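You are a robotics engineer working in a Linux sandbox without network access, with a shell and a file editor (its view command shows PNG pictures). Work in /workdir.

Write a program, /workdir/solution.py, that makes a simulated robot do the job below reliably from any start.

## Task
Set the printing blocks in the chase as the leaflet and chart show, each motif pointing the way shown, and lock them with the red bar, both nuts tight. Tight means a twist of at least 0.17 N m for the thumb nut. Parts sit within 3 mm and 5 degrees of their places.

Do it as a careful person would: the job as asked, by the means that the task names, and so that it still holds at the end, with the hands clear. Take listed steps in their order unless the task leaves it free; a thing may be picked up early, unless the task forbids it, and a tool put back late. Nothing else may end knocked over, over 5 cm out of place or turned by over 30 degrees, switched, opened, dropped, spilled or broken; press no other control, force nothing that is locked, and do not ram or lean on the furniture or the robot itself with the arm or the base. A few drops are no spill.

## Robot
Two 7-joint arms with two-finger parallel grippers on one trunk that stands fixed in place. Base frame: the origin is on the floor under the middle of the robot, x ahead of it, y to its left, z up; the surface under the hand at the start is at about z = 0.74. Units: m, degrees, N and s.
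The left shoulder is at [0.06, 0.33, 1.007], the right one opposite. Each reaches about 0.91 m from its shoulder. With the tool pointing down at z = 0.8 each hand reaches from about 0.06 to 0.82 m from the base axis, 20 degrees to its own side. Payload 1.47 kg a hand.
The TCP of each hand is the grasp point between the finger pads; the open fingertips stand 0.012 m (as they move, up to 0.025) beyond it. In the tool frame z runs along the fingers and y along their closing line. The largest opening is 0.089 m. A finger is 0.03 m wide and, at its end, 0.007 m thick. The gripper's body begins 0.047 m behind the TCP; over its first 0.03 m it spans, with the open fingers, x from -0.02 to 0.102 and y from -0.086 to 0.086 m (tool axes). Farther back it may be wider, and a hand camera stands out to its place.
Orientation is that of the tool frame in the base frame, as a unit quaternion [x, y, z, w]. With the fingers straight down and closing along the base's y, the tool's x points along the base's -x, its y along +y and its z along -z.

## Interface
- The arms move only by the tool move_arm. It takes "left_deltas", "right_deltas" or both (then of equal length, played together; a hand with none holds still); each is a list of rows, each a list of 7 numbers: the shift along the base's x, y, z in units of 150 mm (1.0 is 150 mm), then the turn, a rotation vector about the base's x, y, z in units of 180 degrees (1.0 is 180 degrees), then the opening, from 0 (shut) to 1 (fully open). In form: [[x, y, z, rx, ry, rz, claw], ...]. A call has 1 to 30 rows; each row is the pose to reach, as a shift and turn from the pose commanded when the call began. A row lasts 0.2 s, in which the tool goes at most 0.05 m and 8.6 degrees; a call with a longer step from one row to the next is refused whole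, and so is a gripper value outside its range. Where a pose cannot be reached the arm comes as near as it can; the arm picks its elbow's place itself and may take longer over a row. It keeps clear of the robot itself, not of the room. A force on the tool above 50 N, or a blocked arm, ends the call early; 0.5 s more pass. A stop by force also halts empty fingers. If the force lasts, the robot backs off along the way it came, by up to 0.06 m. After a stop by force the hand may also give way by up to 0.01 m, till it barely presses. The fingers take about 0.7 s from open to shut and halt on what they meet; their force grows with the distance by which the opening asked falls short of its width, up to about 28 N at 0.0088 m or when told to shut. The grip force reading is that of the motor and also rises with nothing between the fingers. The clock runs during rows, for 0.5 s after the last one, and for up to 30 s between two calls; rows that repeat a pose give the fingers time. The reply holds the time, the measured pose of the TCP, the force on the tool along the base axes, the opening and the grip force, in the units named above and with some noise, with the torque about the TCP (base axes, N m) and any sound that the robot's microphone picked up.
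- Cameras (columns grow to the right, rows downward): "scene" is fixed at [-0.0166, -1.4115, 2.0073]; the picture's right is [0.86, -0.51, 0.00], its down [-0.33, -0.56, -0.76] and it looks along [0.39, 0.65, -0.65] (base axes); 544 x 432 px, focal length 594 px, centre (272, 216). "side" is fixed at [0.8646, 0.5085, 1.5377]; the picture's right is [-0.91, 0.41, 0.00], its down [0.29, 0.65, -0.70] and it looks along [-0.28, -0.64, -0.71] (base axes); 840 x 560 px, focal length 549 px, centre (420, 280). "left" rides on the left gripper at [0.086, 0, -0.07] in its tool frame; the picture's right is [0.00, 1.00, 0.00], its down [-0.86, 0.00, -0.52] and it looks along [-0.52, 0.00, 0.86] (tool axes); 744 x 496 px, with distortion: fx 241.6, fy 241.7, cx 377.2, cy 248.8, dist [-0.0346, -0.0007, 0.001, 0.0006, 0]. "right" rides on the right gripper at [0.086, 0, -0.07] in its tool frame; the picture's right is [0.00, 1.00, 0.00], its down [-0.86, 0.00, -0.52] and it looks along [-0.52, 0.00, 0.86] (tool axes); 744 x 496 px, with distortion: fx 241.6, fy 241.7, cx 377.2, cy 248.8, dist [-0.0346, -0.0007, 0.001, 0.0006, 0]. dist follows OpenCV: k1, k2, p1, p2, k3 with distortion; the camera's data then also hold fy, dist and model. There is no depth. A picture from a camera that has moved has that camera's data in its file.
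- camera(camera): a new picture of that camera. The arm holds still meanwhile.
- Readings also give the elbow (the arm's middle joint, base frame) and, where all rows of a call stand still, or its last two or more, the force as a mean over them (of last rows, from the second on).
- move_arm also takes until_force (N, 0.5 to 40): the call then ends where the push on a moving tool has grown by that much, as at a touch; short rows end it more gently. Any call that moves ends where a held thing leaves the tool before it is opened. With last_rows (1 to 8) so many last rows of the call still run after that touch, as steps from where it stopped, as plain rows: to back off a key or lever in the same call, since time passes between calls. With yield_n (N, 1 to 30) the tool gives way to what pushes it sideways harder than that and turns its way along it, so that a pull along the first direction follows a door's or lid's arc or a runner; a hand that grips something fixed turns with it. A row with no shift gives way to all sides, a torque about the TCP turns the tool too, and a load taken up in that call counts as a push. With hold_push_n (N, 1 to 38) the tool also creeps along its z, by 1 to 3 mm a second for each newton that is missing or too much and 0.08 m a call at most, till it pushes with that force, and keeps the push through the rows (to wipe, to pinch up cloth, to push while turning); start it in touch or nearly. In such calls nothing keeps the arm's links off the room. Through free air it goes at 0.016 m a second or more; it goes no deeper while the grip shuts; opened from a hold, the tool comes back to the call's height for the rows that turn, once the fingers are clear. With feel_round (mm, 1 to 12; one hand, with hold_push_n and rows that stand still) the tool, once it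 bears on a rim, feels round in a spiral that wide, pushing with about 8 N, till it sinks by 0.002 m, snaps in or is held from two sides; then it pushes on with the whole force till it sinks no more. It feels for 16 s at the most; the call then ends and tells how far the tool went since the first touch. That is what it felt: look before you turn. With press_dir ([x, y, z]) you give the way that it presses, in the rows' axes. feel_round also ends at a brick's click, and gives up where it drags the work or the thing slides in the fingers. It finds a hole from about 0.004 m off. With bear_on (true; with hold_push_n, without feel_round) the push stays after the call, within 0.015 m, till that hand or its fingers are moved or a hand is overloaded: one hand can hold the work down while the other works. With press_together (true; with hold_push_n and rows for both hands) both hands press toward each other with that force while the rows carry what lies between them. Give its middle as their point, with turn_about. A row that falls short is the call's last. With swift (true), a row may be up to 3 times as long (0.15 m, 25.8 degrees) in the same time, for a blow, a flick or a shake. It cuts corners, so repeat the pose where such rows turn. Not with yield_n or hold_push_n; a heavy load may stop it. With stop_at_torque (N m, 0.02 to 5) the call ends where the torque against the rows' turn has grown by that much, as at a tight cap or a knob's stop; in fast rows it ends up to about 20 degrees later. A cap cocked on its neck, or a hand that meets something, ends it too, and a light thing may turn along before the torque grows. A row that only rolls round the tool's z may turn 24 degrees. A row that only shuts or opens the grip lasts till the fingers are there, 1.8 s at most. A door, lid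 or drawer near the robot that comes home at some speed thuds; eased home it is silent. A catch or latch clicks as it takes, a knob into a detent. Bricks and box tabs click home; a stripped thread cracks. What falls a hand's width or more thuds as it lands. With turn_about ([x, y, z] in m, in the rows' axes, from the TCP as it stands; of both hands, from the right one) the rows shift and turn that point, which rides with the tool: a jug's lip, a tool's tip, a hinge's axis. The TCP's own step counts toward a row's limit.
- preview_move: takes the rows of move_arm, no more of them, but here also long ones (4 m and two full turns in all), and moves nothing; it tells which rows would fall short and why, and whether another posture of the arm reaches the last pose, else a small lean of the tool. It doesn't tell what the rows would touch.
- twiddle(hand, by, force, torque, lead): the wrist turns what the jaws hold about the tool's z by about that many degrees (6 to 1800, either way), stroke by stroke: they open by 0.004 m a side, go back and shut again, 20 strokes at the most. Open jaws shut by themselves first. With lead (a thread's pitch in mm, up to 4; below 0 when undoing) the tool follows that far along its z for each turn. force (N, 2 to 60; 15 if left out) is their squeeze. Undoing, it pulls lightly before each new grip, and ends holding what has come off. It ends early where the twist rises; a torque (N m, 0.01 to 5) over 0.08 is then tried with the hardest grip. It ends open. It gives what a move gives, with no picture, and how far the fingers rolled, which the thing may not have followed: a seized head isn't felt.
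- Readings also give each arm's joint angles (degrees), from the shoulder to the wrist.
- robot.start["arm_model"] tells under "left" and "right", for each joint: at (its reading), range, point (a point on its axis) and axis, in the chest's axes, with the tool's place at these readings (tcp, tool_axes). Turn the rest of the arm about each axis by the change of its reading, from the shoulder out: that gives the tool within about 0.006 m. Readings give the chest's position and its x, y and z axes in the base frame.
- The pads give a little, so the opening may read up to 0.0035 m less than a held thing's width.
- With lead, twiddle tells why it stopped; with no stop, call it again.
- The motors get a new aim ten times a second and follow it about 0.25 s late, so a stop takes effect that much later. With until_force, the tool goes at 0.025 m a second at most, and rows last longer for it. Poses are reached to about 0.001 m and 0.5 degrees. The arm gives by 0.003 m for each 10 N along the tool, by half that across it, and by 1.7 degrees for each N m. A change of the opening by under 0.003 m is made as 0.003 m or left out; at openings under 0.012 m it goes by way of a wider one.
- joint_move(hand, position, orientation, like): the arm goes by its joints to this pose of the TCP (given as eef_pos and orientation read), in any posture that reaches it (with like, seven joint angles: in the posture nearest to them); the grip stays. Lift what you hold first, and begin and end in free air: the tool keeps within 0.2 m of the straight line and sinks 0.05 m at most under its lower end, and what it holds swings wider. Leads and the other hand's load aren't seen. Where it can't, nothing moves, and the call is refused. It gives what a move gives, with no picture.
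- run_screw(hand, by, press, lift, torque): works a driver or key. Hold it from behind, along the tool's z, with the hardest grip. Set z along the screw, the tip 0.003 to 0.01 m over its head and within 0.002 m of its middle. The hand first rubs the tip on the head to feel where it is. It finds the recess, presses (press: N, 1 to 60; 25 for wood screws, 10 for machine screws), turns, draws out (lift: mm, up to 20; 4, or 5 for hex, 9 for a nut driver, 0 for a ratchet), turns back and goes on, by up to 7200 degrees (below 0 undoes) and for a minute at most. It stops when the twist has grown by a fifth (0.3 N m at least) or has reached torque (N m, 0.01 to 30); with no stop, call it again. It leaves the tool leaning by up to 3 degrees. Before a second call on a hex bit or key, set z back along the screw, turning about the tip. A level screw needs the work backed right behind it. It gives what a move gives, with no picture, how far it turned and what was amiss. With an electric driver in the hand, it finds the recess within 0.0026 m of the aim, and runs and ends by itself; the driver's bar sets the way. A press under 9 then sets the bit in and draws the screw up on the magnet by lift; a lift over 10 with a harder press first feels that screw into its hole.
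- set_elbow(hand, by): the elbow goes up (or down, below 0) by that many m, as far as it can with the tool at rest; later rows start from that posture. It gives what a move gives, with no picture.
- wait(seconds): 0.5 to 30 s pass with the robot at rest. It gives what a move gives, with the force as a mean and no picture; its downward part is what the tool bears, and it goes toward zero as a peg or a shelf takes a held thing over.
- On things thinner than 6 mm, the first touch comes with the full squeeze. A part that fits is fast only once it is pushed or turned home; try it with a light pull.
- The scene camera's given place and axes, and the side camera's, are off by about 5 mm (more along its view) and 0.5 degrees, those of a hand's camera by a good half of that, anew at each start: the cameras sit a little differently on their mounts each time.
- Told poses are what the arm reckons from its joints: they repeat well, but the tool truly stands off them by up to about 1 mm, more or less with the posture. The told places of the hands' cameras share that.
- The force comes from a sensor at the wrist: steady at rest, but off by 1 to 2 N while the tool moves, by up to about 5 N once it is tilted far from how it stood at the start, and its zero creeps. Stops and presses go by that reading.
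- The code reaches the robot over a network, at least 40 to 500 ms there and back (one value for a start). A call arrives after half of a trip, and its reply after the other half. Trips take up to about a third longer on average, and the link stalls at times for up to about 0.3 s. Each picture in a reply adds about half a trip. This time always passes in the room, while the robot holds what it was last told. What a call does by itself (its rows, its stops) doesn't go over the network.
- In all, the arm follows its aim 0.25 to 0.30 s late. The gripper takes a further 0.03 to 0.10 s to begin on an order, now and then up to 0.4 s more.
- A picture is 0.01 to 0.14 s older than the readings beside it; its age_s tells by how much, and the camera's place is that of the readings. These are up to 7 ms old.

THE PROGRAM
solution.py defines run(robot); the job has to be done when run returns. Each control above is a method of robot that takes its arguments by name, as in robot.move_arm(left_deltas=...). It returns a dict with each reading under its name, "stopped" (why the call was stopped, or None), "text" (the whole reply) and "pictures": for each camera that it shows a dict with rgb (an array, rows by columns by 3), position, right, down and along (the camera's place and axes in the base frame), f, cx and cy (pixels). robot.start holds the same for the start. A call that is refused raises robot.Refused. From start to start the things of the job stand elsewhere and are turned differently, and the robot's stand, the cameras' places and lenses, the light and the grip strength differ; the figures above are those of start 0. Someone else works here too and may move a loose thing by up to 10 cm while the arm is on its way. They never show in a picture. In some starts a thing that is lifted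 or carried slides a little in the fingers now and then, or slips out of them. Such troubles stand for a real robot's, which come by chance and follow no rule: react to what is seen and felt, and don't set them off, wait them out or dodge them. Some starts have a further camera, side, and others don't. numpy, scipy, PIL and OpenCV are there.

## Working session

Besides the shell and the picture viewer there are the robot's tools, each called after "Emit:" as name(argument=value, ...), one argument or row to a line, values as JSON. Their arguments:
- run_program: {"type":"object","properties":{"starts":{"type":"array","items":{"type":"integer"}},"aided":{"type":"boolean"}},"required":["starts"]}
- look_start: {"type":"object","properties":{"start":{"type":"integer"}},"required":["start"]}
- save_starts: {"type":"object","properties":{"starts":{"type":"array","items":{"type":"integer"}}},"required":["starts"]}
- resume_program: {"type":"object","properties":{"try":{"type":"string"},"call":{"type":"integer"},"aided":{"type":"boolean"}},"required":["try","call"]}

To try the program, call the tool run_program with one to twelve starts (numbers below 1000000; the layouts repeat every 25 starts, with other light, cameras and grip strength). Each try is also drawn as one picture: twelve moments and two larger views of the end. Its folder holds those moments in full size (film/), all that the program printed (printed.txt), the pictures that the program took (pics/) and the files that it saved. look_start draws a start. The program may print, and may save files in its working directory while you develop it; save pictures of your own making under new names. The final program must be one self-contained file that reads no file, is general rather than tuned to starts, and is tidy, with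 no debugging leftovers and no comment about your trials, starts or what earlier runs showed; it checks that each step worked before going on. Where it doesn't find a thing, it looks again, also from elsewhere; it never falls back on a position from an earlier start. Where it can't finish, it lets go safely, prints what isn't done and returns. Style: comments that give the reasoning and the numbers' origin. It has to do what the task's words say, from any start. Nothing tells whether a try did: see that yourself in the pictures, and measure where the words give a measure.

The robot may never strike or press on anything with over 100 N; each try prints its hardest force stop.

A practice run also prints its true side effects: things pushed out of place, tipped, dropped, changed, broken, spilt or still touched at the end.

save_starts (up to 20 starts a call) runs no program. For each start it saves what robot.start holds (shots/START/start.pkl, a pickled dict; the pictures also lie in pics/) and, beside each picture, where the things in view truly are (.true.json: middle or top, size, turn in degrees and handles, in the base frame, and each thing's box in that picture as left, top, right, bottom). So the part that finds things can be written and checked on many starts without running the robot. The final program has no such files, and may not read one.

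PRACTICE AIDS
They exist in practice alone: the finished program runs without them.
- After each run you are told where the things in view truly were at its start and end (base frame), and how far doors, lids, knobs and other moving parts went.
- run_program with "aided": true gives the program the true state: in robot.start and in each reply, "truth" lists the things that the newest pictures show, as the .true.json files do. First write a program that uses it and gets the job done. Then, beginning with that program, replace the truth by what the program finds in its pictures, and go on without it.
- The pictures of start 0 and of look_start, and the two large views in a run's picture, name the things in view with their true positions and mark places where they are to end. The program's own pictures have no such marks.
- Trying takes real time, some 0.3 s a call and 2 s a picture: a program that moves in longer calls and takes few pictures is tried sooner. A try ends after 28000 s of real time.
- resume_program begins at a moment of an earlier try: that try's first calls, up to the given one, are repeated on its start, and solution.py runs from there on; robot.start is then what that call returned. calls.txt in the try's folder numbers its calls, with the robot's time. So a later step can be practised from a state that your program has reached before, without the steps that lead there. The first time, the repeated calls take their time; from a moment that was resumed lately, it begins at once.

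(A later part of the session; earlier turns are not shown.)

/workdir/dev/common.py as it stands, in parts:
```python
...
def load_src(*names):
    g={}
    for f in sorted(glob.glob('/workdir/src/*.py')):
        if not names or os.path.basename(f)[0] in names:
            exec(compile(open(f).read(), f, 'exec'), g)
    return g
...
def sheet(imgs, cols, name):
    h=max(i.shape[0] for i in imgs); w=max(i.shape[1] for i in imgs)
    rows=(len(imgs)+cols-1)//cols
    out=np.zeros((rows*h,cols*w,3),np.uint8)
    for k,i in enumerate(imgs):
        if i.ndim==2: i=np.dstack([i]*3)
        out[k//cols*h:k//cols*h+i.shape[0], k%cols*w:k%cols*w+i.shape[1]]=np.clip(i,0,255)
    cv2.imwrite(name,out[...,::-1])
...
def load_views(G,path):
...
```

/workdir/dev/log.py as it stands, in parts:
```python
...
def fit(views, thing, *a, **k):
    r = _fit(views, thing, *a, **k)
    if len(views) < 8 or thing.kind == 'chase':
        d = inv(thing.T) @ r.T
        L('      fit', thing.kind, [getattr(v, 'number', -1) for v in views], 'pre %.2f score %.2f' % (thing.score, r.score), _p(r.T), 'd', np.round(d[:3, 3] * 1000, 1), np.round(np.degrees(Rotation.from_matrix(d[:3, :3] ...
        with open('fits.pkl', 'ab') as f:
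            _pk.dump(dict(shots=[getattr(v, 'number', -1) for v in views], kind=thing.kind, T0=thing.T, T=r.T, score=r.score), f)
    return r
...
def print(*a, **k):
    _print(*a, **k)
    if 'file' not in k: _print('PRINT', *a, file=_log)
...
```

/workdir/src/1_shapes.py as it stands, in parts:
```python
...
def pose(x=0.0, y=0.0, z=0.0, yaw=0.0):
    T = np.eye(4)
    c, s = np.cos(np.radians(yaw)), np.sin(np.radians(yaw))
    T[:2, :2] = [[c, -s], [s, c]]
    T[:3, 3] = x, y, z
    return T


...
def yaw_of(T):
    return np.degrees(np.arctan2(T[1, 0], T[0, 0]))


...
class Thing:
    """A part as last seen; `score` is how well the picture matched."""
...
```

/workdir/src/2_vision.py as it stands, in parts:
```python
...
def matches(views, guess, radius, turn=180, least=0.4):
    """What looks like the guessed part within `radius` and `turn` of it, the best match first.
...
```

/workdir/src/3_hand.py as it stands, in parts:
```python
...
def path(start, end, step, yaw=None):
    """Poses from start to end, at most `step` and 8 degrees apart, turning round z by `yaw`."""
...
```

```bash
cd /workdir && tail -n +1 runs/009_start0/log.txt | grep -v shot | grep -v '^ *File\|^    [a-z~^]\|^ *[~^]' | tail -n +12 | cut -c1-260 | head -60; echo ======; sed -n '/fill the flower of column 1/,$p' runs/009_start28/log.txt | grep -v shot | cut -c1-300 | head -90
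```

```text
      .13 32s move r [ 369.8 -419.7  940.2] h-0.0 o88.8 F [-0.2, 0.0, 0.1] tz0.000 [ 10 -54 -34 167 -30  40   2] e1.22  
      .15 35s move r [ 620.5 -400.3  939.6] h-0.0 o88.8 F [-0.2, 0.2, 0.2] tz-0.020 [ 41   9 -50 124  21  27 -24] e1.29  
      .17 38s move r [620.2 -99.8 940.2] h-0.2 o88.8 F [0.1, 0.1, 0.0] tz-0.020 [ 70  20 -49 113   8  31  20] e1.27  
      .19 42s move r [ 369.9 -100.2  940. ] h0.2 o88.8 F [0.0, 0.1, 0.2] tz-0.010 [ 83 -32 -37 151 -52  50  80] e1.28  
   calibrate [ 2.9  2.8 -2.1] 1.00
      fit chase [0, 1, 2, 3, 4, 5, 6, 7] pre 0.79 score 0.57 (701.1 -198.2 740.0 y-0.0 t0.0) d [3.1 1.8 0. ] [ 0.  0. -0.]
  take_stock 
   = find_loose True fl(719,-623,740)0.81 le(696,70,743)0.74 le(378,-311,739)0.74 tu(550,82,742)0.74 nu(690,-531,739)0.71 tu(475,56,741)0.70 le(605,195,742)0.67 le(535,-13,742)0.67 fl(802,67,742)0.64 fl(524,-533,740)0.64 ba(763,-165,743)0.64 sp(758,133,742)0.6
  fill the spacer of column 2
   = next_move direct True cost 5.8 left spacer(757.7 132.8 741.6 y-83.8 t0.0) lean 25 width 20 drop (646.1 -167.2 748.0 y180.0 t0.0) 0.1s
      .21 60s move r [ 299.5 -549.9 1000. ] h-40.0 o88.8 F [0.1, -0.2, 0.0] tz0.010 [ 43 -71 -52 134 -50 101  47] e1.13  
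  pick spacer(757.7 132.8 741.6 y-83.8 t0.0) 
      .22 65s move l [756.1 132.2 829.2] h6.4 o28.1 F [0.6, -0.1, -0.6] tz0.020 [ 26  45 -11  84  -6  29  31] e1.18  
      .23 66s move l [755.8 132.4 818.4] h6.3 o28.1 F [0.2, -0.1, -0.5] tz0.000 [ 26  46 -11  84  -6  28  31] e1.17  
      fit spacer [8] pre 0.67 score 1.00 (803.1 168.8 741.4 y-83.8 t0.0) d [-0.8  1.  -0.3] [ 0.  0. -0.]
      fit spacer [8] pre 0.44 score 0.21 (835.7 162.9 741.6 y5.2 t0.0) d [-0.9 -0.1 -0. ] [0. 0. 4.]
      fit spacer [8] pre 0.41 score 0.00 (716.0 138.6 741.6 y-93.8 t0.0) d [-0.  0.  0.] [ 0.  0. -0.]
  fill the spacer of column 2
   = next_move direct True cost 5.4 left spacer(803.1 168.8 741.4 y-83.8 t0.0) lean 25 width 20 drop (646.1 -167.2 748.0 y180.0 t0.0) 0.1s
  pick spacer(803.1 168.8 741.4 y-83.8 t0.0) 
      .25 69s move l [801.8 168.6 818.4] h6.4 o28.1 F [0.5, 0.0, -0.4] tz0.000 [20 53 -9 72 -4 32 25] e1.14  
  !! pick Mishap: the spacer isn't where it was
  !! fill Mishap: the spacer isn't where it was
PRINT the spacer of column 2: the spacer isn't where it was
  recover
      .27 70s move l [801.6 168.6 818.2] h6.4 o35.9 F [0.4, 0.0, -0.5] tz0.010 [20 53 -9 72 -4 32 25] e1.14  
      .28 71s move l [801.7 168.6 863.7] h6.4 o35.9 F [0.6, -0.2, -0.7] tz0.010 [20 49 -9 71 -4 37 24] e1.16  
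  survey
  overview 
      .29 76s move l [369.9 419.1 939.6] h-0.2 o88.3 F [0.5, -0.1, -0.5] tz0.000 [  1 -50 -24 168 -18  37  -7] e1.23  
      .31 79s move l [619.9 399.8 940. ] h0.0 o88.3 F [0.4, -0.2, -0.6] tz0.020 [ 23   6 -31 124  15  26 -19] e1.29  
      .33 83s move l [620.1 100.3 939.9] h0.0 o88.3 F [0.3, -0.2, -0.4] tz0.010 [ 48  15 -25 113  -8  31  31] e1.28  
      .35 86s move l [370.3 100.5 939.6] h0.0 o88.3 F [0.5, -0.4, -0.3] tz0.030 [ 57 -27 -14 152 -37  41  70] e1.29  
      .37 90s move l [ 299.4  550.4 1000.4] h40.1 o88.3 F [-0.2, -0.2, 0.1] tz0.000 [ 28 -55 -50 136 -39  88  36] e1.20  
      .38 93s move r [ 370.1 -419.6  940.2] h0.2 o88.8 F [-0.1, 0.2, 0.0] tz-0.030 [ 46 -90 -57 162 -71  79  31] e1.03  
      .40 96s move r [ 620.  -399.8  939. ] h-0.3 o88.8 F [0.0, 0.3, 0.2] tz-0.030 [ 97 -70 -80 118 -84  69  40] e1.12  
      .42 100s move r [620.2 -99.8 939.8] h-0.1 o88.8 F [0.1, 0.0, 0.2] tz-0.020 [139 -60 -88 107 -84  74  70] e1.15  
      .44 103s move r [ 369.6 -100.6  939.7] h-0.1 o88.8 F [0.1, 0.1, 0.1] tz-0.030 [117 -59 -58 148 -74  80  94] e1.18  
  take_stock 
   = find_loose True fl(719,-621,740)0.78 le(377,-311,740)0.73 nu(691,-530,739)0.64 le(606,193,740)0.63 tu(400,-206,741)0.63 fl(615,-642,739)0.61 tu(549,82,743)0.57 tu(541,-379,740)0.56 sp(783,-377,740)0.54 le(534,-12,742)0.53 ba(763,-163,741)0.51 fl(800,68,74
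  fill the spacer of column 2
   = next_move direct True cost 5.7 left spacer(820.6 182.0 740.8 y-81.4 t0.0) lean 25 width 20 drop (646.1 -167.2 748.0 y180.0 t0.0) 0.1s
      .46 122s move r [ 299.6 -549.5 1000.2] h-39.7 o88.8 F [-0.1, 0.1, 0.0] tz0.000 [ 62 -93 -47 131 -61 123  60] e1.03  
  pick spacer(820.6 182.0 740.8 y-81.4 t0.0) 
      .47 128s move l [819.5 182.5 830.5] h8.8 o28.4 F [0.0, -0.1, -0.5] tz0.000 [ 170  -64 -136   60  -62   52   49] e1.10  
      .48 129s move l [818.6 181.8 818. ] h8.2 o28.4 F [0.3, -0.1, -0.6] tz0.010 [ 170  -65 -136   61  -63   50   50] e1.09  
      fit spacer [18] pre 0.76 score 1.00 (820.8 183.1 740.7 y-82.0 t0.0) d [ 0.4  0.3 -0.1] [ 0.   0.  -0.6]
      .50 131s move l [818.6 182.3 798.2] h7.7 o28.4 F [0.2, -0.4, -0.7] tz0.030 [ 170  -67 -137   61  -64   48   50] e1.09  
      .51 133s move l [819.7 183.2 773. ] h7.8 o28.4 F [0.5, 0.1, -0.6] tz0.000 [ 170  -70 -138   60  -66   47   51] e1.07 uf 
      .52 134s move l [819.7 183.1 773.4] h8.0 o20.0 F [0.4, -0.2, 0.0] tz0.010 [ 170  -70 -137   60  -66   47   50] e1.07  
  put_in spacer(820.8 183.1 740.7 y-82.0 t0.0)   the spacer of column 2
  bring spacer(820.8 183.1 740.7 y-82.0 t0.0)  
      .53 138s move l [528.2 -35.7 830.5] h-82.6 o20.0 F [0.1, -0.4, 0.3] tz-0.010 [ 151  -61 -107  110  -59   41  -15] e1.14  
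      .54 140s move l [ 612.6 -136.5  829.8] h-89.8 o20.0 F [-0.1, 0.0, 0.2] tz0.010 [175 -84 -95  69 -71  65 -29] e1.03  left hand out of reach, approached as far as the arm can: row 5 (row 5: joint 1 at its end (1 is at the shoulder); short by 0.011 m and 0.
  !! bring Mishap: the arm fell short
  !! put_in Mishap: the arm fell short
  !! fill Mishap: the arm fell short
PRINT the spacer of column 2: the arm fell short
  recover
      .55 142s move l [ 612.4 -136.7  830.1] h-89.8 o28.1 F [0.2, -0.1, 0.7] tz0.000 [175 -84 -95  69 -71  65 -29] e1.03  
======
  fill the flower of column 1
   = next_move direct True cost 0.1 left flower(609.4 232.3 739.2 y29.2 t0.0) lean 0 width 40 drop (673.5 92.7 748.0 y-0.1 t0.0) 0.6s
      .63 166s move r [ 299.6 -550.  1000.1] h-40.1 o0.0 F [-0.8, 0.0, -0.3] tz0.000 [ -3 -36 -32 138 -18  74  15] e1.27  
      .64 168s move r [ 299.8 -549.8 1000. ] h-40.1 o0.0 F [-0.4, -0.2, -0.3] tz0.000 [ -3 -36 -32 138 -18  74  15] e1.27  
  pick flower(609.4 232.3 739.2 y29.2 t0.0) 
      .65 172s move l [609.6 232.8 819.5] h29.7 o47.6 F [0.0, 0.3, 0.1] tz0.010 [ 30  29 -22 106  14  48  30] e1.24  
      fit flower [16] pre 0.81 score 0.88 (609.4 231.4 739.4 y29.0 t0.0) d [-0.4  0.7  0.2] [ 0.   0.  -0.3]
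      .67 174s move l [609.3 231.6 800.3] h29.2 o47.6 F [-0.3, 0.4, -0.1] tz0.020 [ 29  31 -21 106  15  46  29] e1.23  
      .68 177s move l [609.8 231.9 774.5] h29.2 o47.6 F [-0.2, 1.0, -0.2] tz0.010 [ 28  34 -20 107  16  42  29] e1.22 uf 
      .69 179s move l [609.3 231.6 774.1] h29.2 o40.0 F [-0.1, 0.3, -0.3] tz0.000 [ 29  34 -20 107  16  42  29] e1.22  
  put_in flower(609.4 231.4 739.4 y29.0 t0.0)   the flower of column 1
  bring flower(609.4 231.4 739.4 y29.0 t0.0)  
      .70 182s move l [673.7  92.4 828.3] h-0.2 o40.0 F [-0.3, 0.2, -0.3] tz0.010 [ 29  46 -12  74  10  61  16] e1.17  
      fit flower [17] pre 1.00 score 1.00 (673.6 92.3 793.6 y-0.3 t0.3) d [-0.2  0.   0.2] [-0.   0.3 -0. ]
      fit flower [17] pre 1.00 score 1.00 (672.6 92.3 793.1 y-0.3 t3.6) d [-1.2  0.  -0.3] [-0.1  3.7 -0.1]
      fit chase [17] pre 0.69 score 0.86 (700.6 -0.2 741.1 y-0.0 t0.2) d [1.4 0.1 1.1] [-0.   0.2  0.1]
  lower  
      .72 185s move l [674.   93.  811.6] h-0.2 o40.0 F [-0.4, 0.4, -0.2] tz0.010 [ 29  47 -12  75  10  59  16] e1.17  
      .73 188s move l [674.8  92.4 782.3] h-0.2 o40.0 F [0.0, 0.0, 0.5] tz0.000 [ 29  50 -11  75  10  56  16] e1.16 uf 
      .74 189s move l [674.9  92.6 783.3] h-0.2 o40.0 F [-0.3, -0.1, -0.2] tz0.000 [ 29  50 -11  75  10  56  16] e1.16  
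      .75 192s move l [679.   92.8 782.8] h0.0 o40.0 F [-1.0, 0.1, -0.7] tz0.010 [ 28  51 -11  73  10  57  16] e1.15 uf stopped in row 6 (left hand): the force on the tool changed by as much as was asked; the commanded pose now lies on the row's line, as far along as the tool got
      .76 193s move l [679.6  93.1 783.6] h0.0 o47.9 F [-0.1, 0.0, 0.0] tz0.000 [ 28  51 -11  73  10  57  16] e1.15  
      .77 195s move l [679.   93.3 829.2] h0.0 o47.9 F [-0.4, 0.4, -0.1] tz0.010 [ 28  47 -11  72   9  62  16] e1.17  
  offset flower(677.5 92.7 748.0 y-0.1 t0.0) the flower of column 1
      fit chase [18] pre 0.69 score 0.80 (700.2 -0.3 741.2 y0.1 t0.2) d [0.9 0.1 1.2] [-0.   0.2  0.2]
      fit flower [18] pre 1.00 score 1.00 (679.9 93.2 749.3 y-0.1 t0.2) d [1.8 0.4 0. ] [-0.   0.  -0.2]
   = offset (-0.2 0.5 0.0 y-0.2 t0.0) 0.0s
  fill the leaf of column 1
   = next_move direct True cost 0.1 left leaf(704.2 317.3 740.0 y111.1 t0.0) lean 0 width 40 drop (633.5 92.8 748.0 y-0.1 t0.0) 0.2s
  pick leaf(704.2 317.3 740.0 y111.1 t0.0) 
      .79 201s move l [704.4 316.9 820. ] h111.2 o47.9 F [-0.4, 0.0, -0.2] tz0.010 [ 24  48 -33  78  28  62  98] e1.17  
      .80 202s move l [704.1 317.  820.3] h111.1 o47.9 F [-0.3, 0.1, -0.2] tz0.010 [ 24  48 -33  79  28  61  98] e1.17  
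      fit leaf [19] pre 0.92 score 0.97 (705.4 316.6 740.1 y111.3 t0.0) d [ 0.5 -0.8  0.1] [0.  0.  0.2]
      .82 204s move l [705.1 317.1 801.2] h111.2 o47.9 F [-0.5, 0.1, -0.2] tz0.010 [ 24  50 -32  79  28  60  97] e1.16  
      .83 207s move l [705.4 316.5 774.8] h111.1 o47.9 F [0.0, 0.0, -0.2] tz0.010 [ 23  52 -31  79  29  57  97] e1.15 uf 
      .84 209s move l [705.5 316.7 774.8] h111.2 o40.0 F [-0.1, 0.2, -0.4] tz0.000 [ 23  52 -31  79  29  57  97] e1.15  
  put_in leaf(705.4 316.6 740.1 y111.3 t0.0)   the leaf of column 1
  bring leaf(705.4 316.6 740.1 y111.3 t0.0)  
      .85 214s move l [632.9  92.5 830. ] h0.0 o40.0 F [-0.5, 0.2, -0.3] tz0.000 [ 31  38 -11  88   9  55  17] e1.21  
      .86 215s move l [633.7  92.4 828.4] h0.1 o40.0 F [-0.4, 0.1, -0.2] tz0.010 [ 31  38 -11  88   9  55  17] e1.21  
      fit leaf [20] pre 1.00 score 0.81 (634.0 92.3 793.6 y0.1 t0.3) d [0.3 0.  0.1] [-0.   0.1 -0. ]
      fit leaf [20] pre 1.00 score 1.00 (632.9 92.3 792.7 y-0.1 t3.1) d [-0.8  0.  -0.8] [-0.1  3.2 -0.2]
      fit chase [20] pre 0.69 score 0.85 (699.6 -0.3 740.7 y0.0 t0.2) d [0.4 0.1 0.7] [-0.1  0.2  0.2]
  lower  
      .88 217s move l [633.7  92.6 812.5] h0.1 o40.0 F [-0.2, 0.1, -0.5] tz0.000 [ 31  39 -11  88   9  53  17] e1.20  
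      .89 221s move l [633.9  92.6 782.8] h0.1 o40.0 F [0.2, 0.1, 2.2] tz0.010 [ 31  42 -11  89   9  50  17] e1.19 uf 
      .90 222s move l [633.8  92.6 782.8] h0.1 o40.0 F [-0.1, 0.4, 1.0] tz0.000 [ 31  42 -11  89   9  50  17] e1.19  
      .91 224s move l [639.   92.8 783.1] h0.1 o40.0 F [-5.9, 0.9, 2.4] tz0.000 [ 30  43 -10  87   9  51  17] e1.19 uf 
      .92 227s move l [639.   93.1 783.1] h0.1 o47.9 F [-0.4, 0.2, -0.1] tz0.020 [ 30  43 -10  87   9  51  17] e1.19  
      .93 228s move l [641.9  92.7 828.3] h0.1 o47.9 F [0.1, 0.1, -0.1] tz0.000 [ 30  40 -11  85   8  56  17] e1.20  
  offset leaf(639.0 92.8 748.0 y-0.1 t0.0) the leaf of column 1
      fit chase [21] pre 0.69 score 0.83 (699.6 -0.2 740.9 y0.0 t0.2) d [0.4 0.2 0.9] [-0.1  0.2  0.1]
      fit leaf [21] pre 1.00 score 1.00 (639.2 93.4 749.0 y-0.2 t0.2) d [-0.   0.5 -0. ] [ 0.   0.  -0.2]
   = offset (-0.5 0.5 -0.0 y-0.2 t0.0) 0.0s
  fill the tulip of column 1
   = next_move direct True cost -0.0 left tulip(708.1 169.7 740.1 y8.2 t0.0) lean 0 width 40 drop (593.5 92.9 748.0 y-0.1 t0.0) 0.2s
  pick tulip(708.1 169.7 740.1 y8.2 t0.0) 
      .95 232s move l [708.8 170.2 820.4] h8.3 o47.9 F [-0.3, 0.1, -0.1] tz0.000 [ 22  49 -12  70  10  62  17] e1.16  
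      fit tulip [22] pre 0.91 score 0.66 (708.6 169.7 740.2 y8.2 t0.0) d [ 0.5 -0.1  0. ] [ 0.  0. -0.]
      .97 234s move l [709.4 169.9 800.3] h8.3 o47.9 F [-0.5, 0.1, -0.1] tz0.010 [ 22  51 -12  70  10  60  17] e1.15  
      .98 237s move l [709.1 169.9 774.3] h8.1 o47.9 F [-0.3, 0.2, 0.0] tz0.000 [ 21  53 -12  70  11  58  16] e1.14 uf 
      .99 238s move l [709.5 169.8 775.5] h8.1 o40.0 F [-0.1, 0.4, 1.9] tz0.020 [ 21  53 -12  70  11  58  16] e1.14  
  put_in tulip(708.6 169.7 740.2 y8.2 t0.0)   the tulip of column 1
  bring tulip(708.6 169.7 740.2 y8.2 t0.0)  
      .100 241s move l [620.9 110.9 830.2] h1.5 o0.0 F [-0.3, 0.2, 0.0] tz0.000 [ 30  34 -10  93   7  53  18] e1.22  stopped in row 8 (left hand): the held thing left the tool; the commanded pose is now the measured one
  !! bring Mishap: stopped in row 8 (left hand): the held thing left the tool; the commanded pose is now the measured one
  !! put_in Mishap: stopped in row 8 (left hand): the held thing left the tool; the commanded pose is now the measured one
  !! fill Mishap: stopped in row 8 (left hand): the held thing left the tool; the commanded pose is now the measured one
PRINT the tulip of column 1: stopped in row 8 (left hand): the held thing left the tool; the commanded pose is now the measured one
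  recover
      .101 242s move l [621.  111.2 829.9] h1.6 o8.1 F [-0.1, 0.1, -0.1] tz0.000 [ 30  34 -10  93   7  53  18] e1.22  
      .102 244s move l [621.1 110.9 875.1] h1.6 o8.1 F [-0.2, 0.4, 0.0] tz0.000 [ 30  31 -11  91   6  59  19] e1.23  
  survey
  overview 
      .103 249s move l [369.6 419.9 939.7] h0.2 o88.8 F [-0.8, 0.9, 1.9] tz-0.050 [  6 -52 -30 167 -26  38  -2] e1.22  
      .105 253s move l [620.  399.9 940.1] h0.2 o88.8 F [-0.8, 1.0, 2.2] tz-0.050 [ 34   8 -42 124  18  26 -21] e1.29  
      .107 257s move l [620.1  99.6 940.4] h0.2 o88.8 F [-1.1, 0.9, 2.0] tz-0.040 [ 60  17 -38 113  -1  30  26] e1.28  
      .109 261s move l [370.2  99.8 940.3] h0.2 o88.8 F [-0.8, 0.8, 1.9] tz-0.040 [ 71 -29 -27 151 -45  45  75] e1.29  
      .111 266s move l [ 300.1  550.4 1000.1] h39.8 o88.8 F [-0.6, 0.0, 0.0] tz0.010 [ 37 -64 -52 135 -45  95  42] e1.17  
      .112 270s move r [ 370.  -419.6  940.5] h-0.2 o88.8 F [-0.6, -0.1, -0.5] tz0.010 [  7 -52 -30 167 -26  39  -1] e1.22  
      .114 274s move r [ 620.2 -399.9  939.8] h-0.2 o88.8 F [0.0, -0.2, -0.2] tz0.020 [ 37   8 -45 124  19  27 -22] e1.29  
      .116 278s move r [ 619.8 -100.   940.1] h-0.2 o88.8 F [0.1, -0.3, 0.2] tz0.030 [ 63  17 -41 113   2  31  24] e1.27  
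      .118 282s move r [370.3 -99.8 940. ] h0.2 o88.8 F [0.0, -0.2, 0.1] tz0.030 [ 75 -30 -30 151 -47  47  77] e1.28  
  take_stock 
   = find_loose True fl(553,-448,740)0.89 le(570,436,740)0.88 tu(784,-174,740)0.83 tu(784,-271,740)0.76 nu(478,255,740)0.74 le(471,-76,740)0.74 ba(745,-8,740)0.71 fl(373,-189,739)0.71 le(789,273,740)0.69 tu(514,170,740)0.68 nu(604,-344,740)0.67 fl(393,-107,741)0.63 tu(676,155,740)0.61 14.3s
  fill the tulip of column 1
   = next_move direct True cost 0.3 right tulip(513.5 169.7 739.9 y150.7 t0.0) lean 0 width 40 drop (593.5 92.9 748.0 y-0.1 t0.0) 0.3s
  pick tulip(513.5 169.7 739.9 y150.7 t0.0) 
      .120 302s move r [453.6  92.5 841.1] h135.7 o47.6 F [0.2, -0.2, 0.1] tz0.010 [ 175  -53 -112   97  -50   67  -60] e1.17  
      .121 304s move r [462.1 110.8 831.9] h148.1 o47.6 F [-0.1, 0.0, -0.6] tz0.020 [175 -80 -89  90 -80  90 -63] e1.06  right hand out of reach, approached as far as the arm can: row 2 (row 2: joint 1 at its end (1 is at the shoulder); short by 0.005 m and 3.0 degrees)
```

```bash
cd /workdir && python - <<'EOF'
import sys; sys.path.insert(0,'/workdir/dev')
from common import *
G=load_src('1','2'); globals().update(G)
V=load_views(G,'009_start0')
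sheet([V[k].rgb for k in (8,9,18)]+[V[9].rgb*V[9].clear[...,None]],2,'pics/a.png')
g=Thing('spacer',pose(.8031,.1688,.7414,-83.8))
for m in matches([V[9]],g,.12,least=.25)[:5]: print(m.score,m.T[:3,3],yaw_of(m.T),fit([V[9]],m).score)
EOF
```

```text
0.36429563 [0.80018402 0.19564208 0.7414    ] -83.8 0.0
0.36391866 [0.82118995 0.1828358  0.7414    ] -83.8 0.9555555555555556
0.3633745 [0.8716911  0.10202043 0.7414    ] -8.799999999999999 0.4657534246575342
0.35834488 [0.84269649 0.06910738 0.7414    ] 1.200000000000002 0.325
0.35808656 [0.87651015 0.13314962 0.7414    ] -8.799999999999999 0.6607142857142857
```

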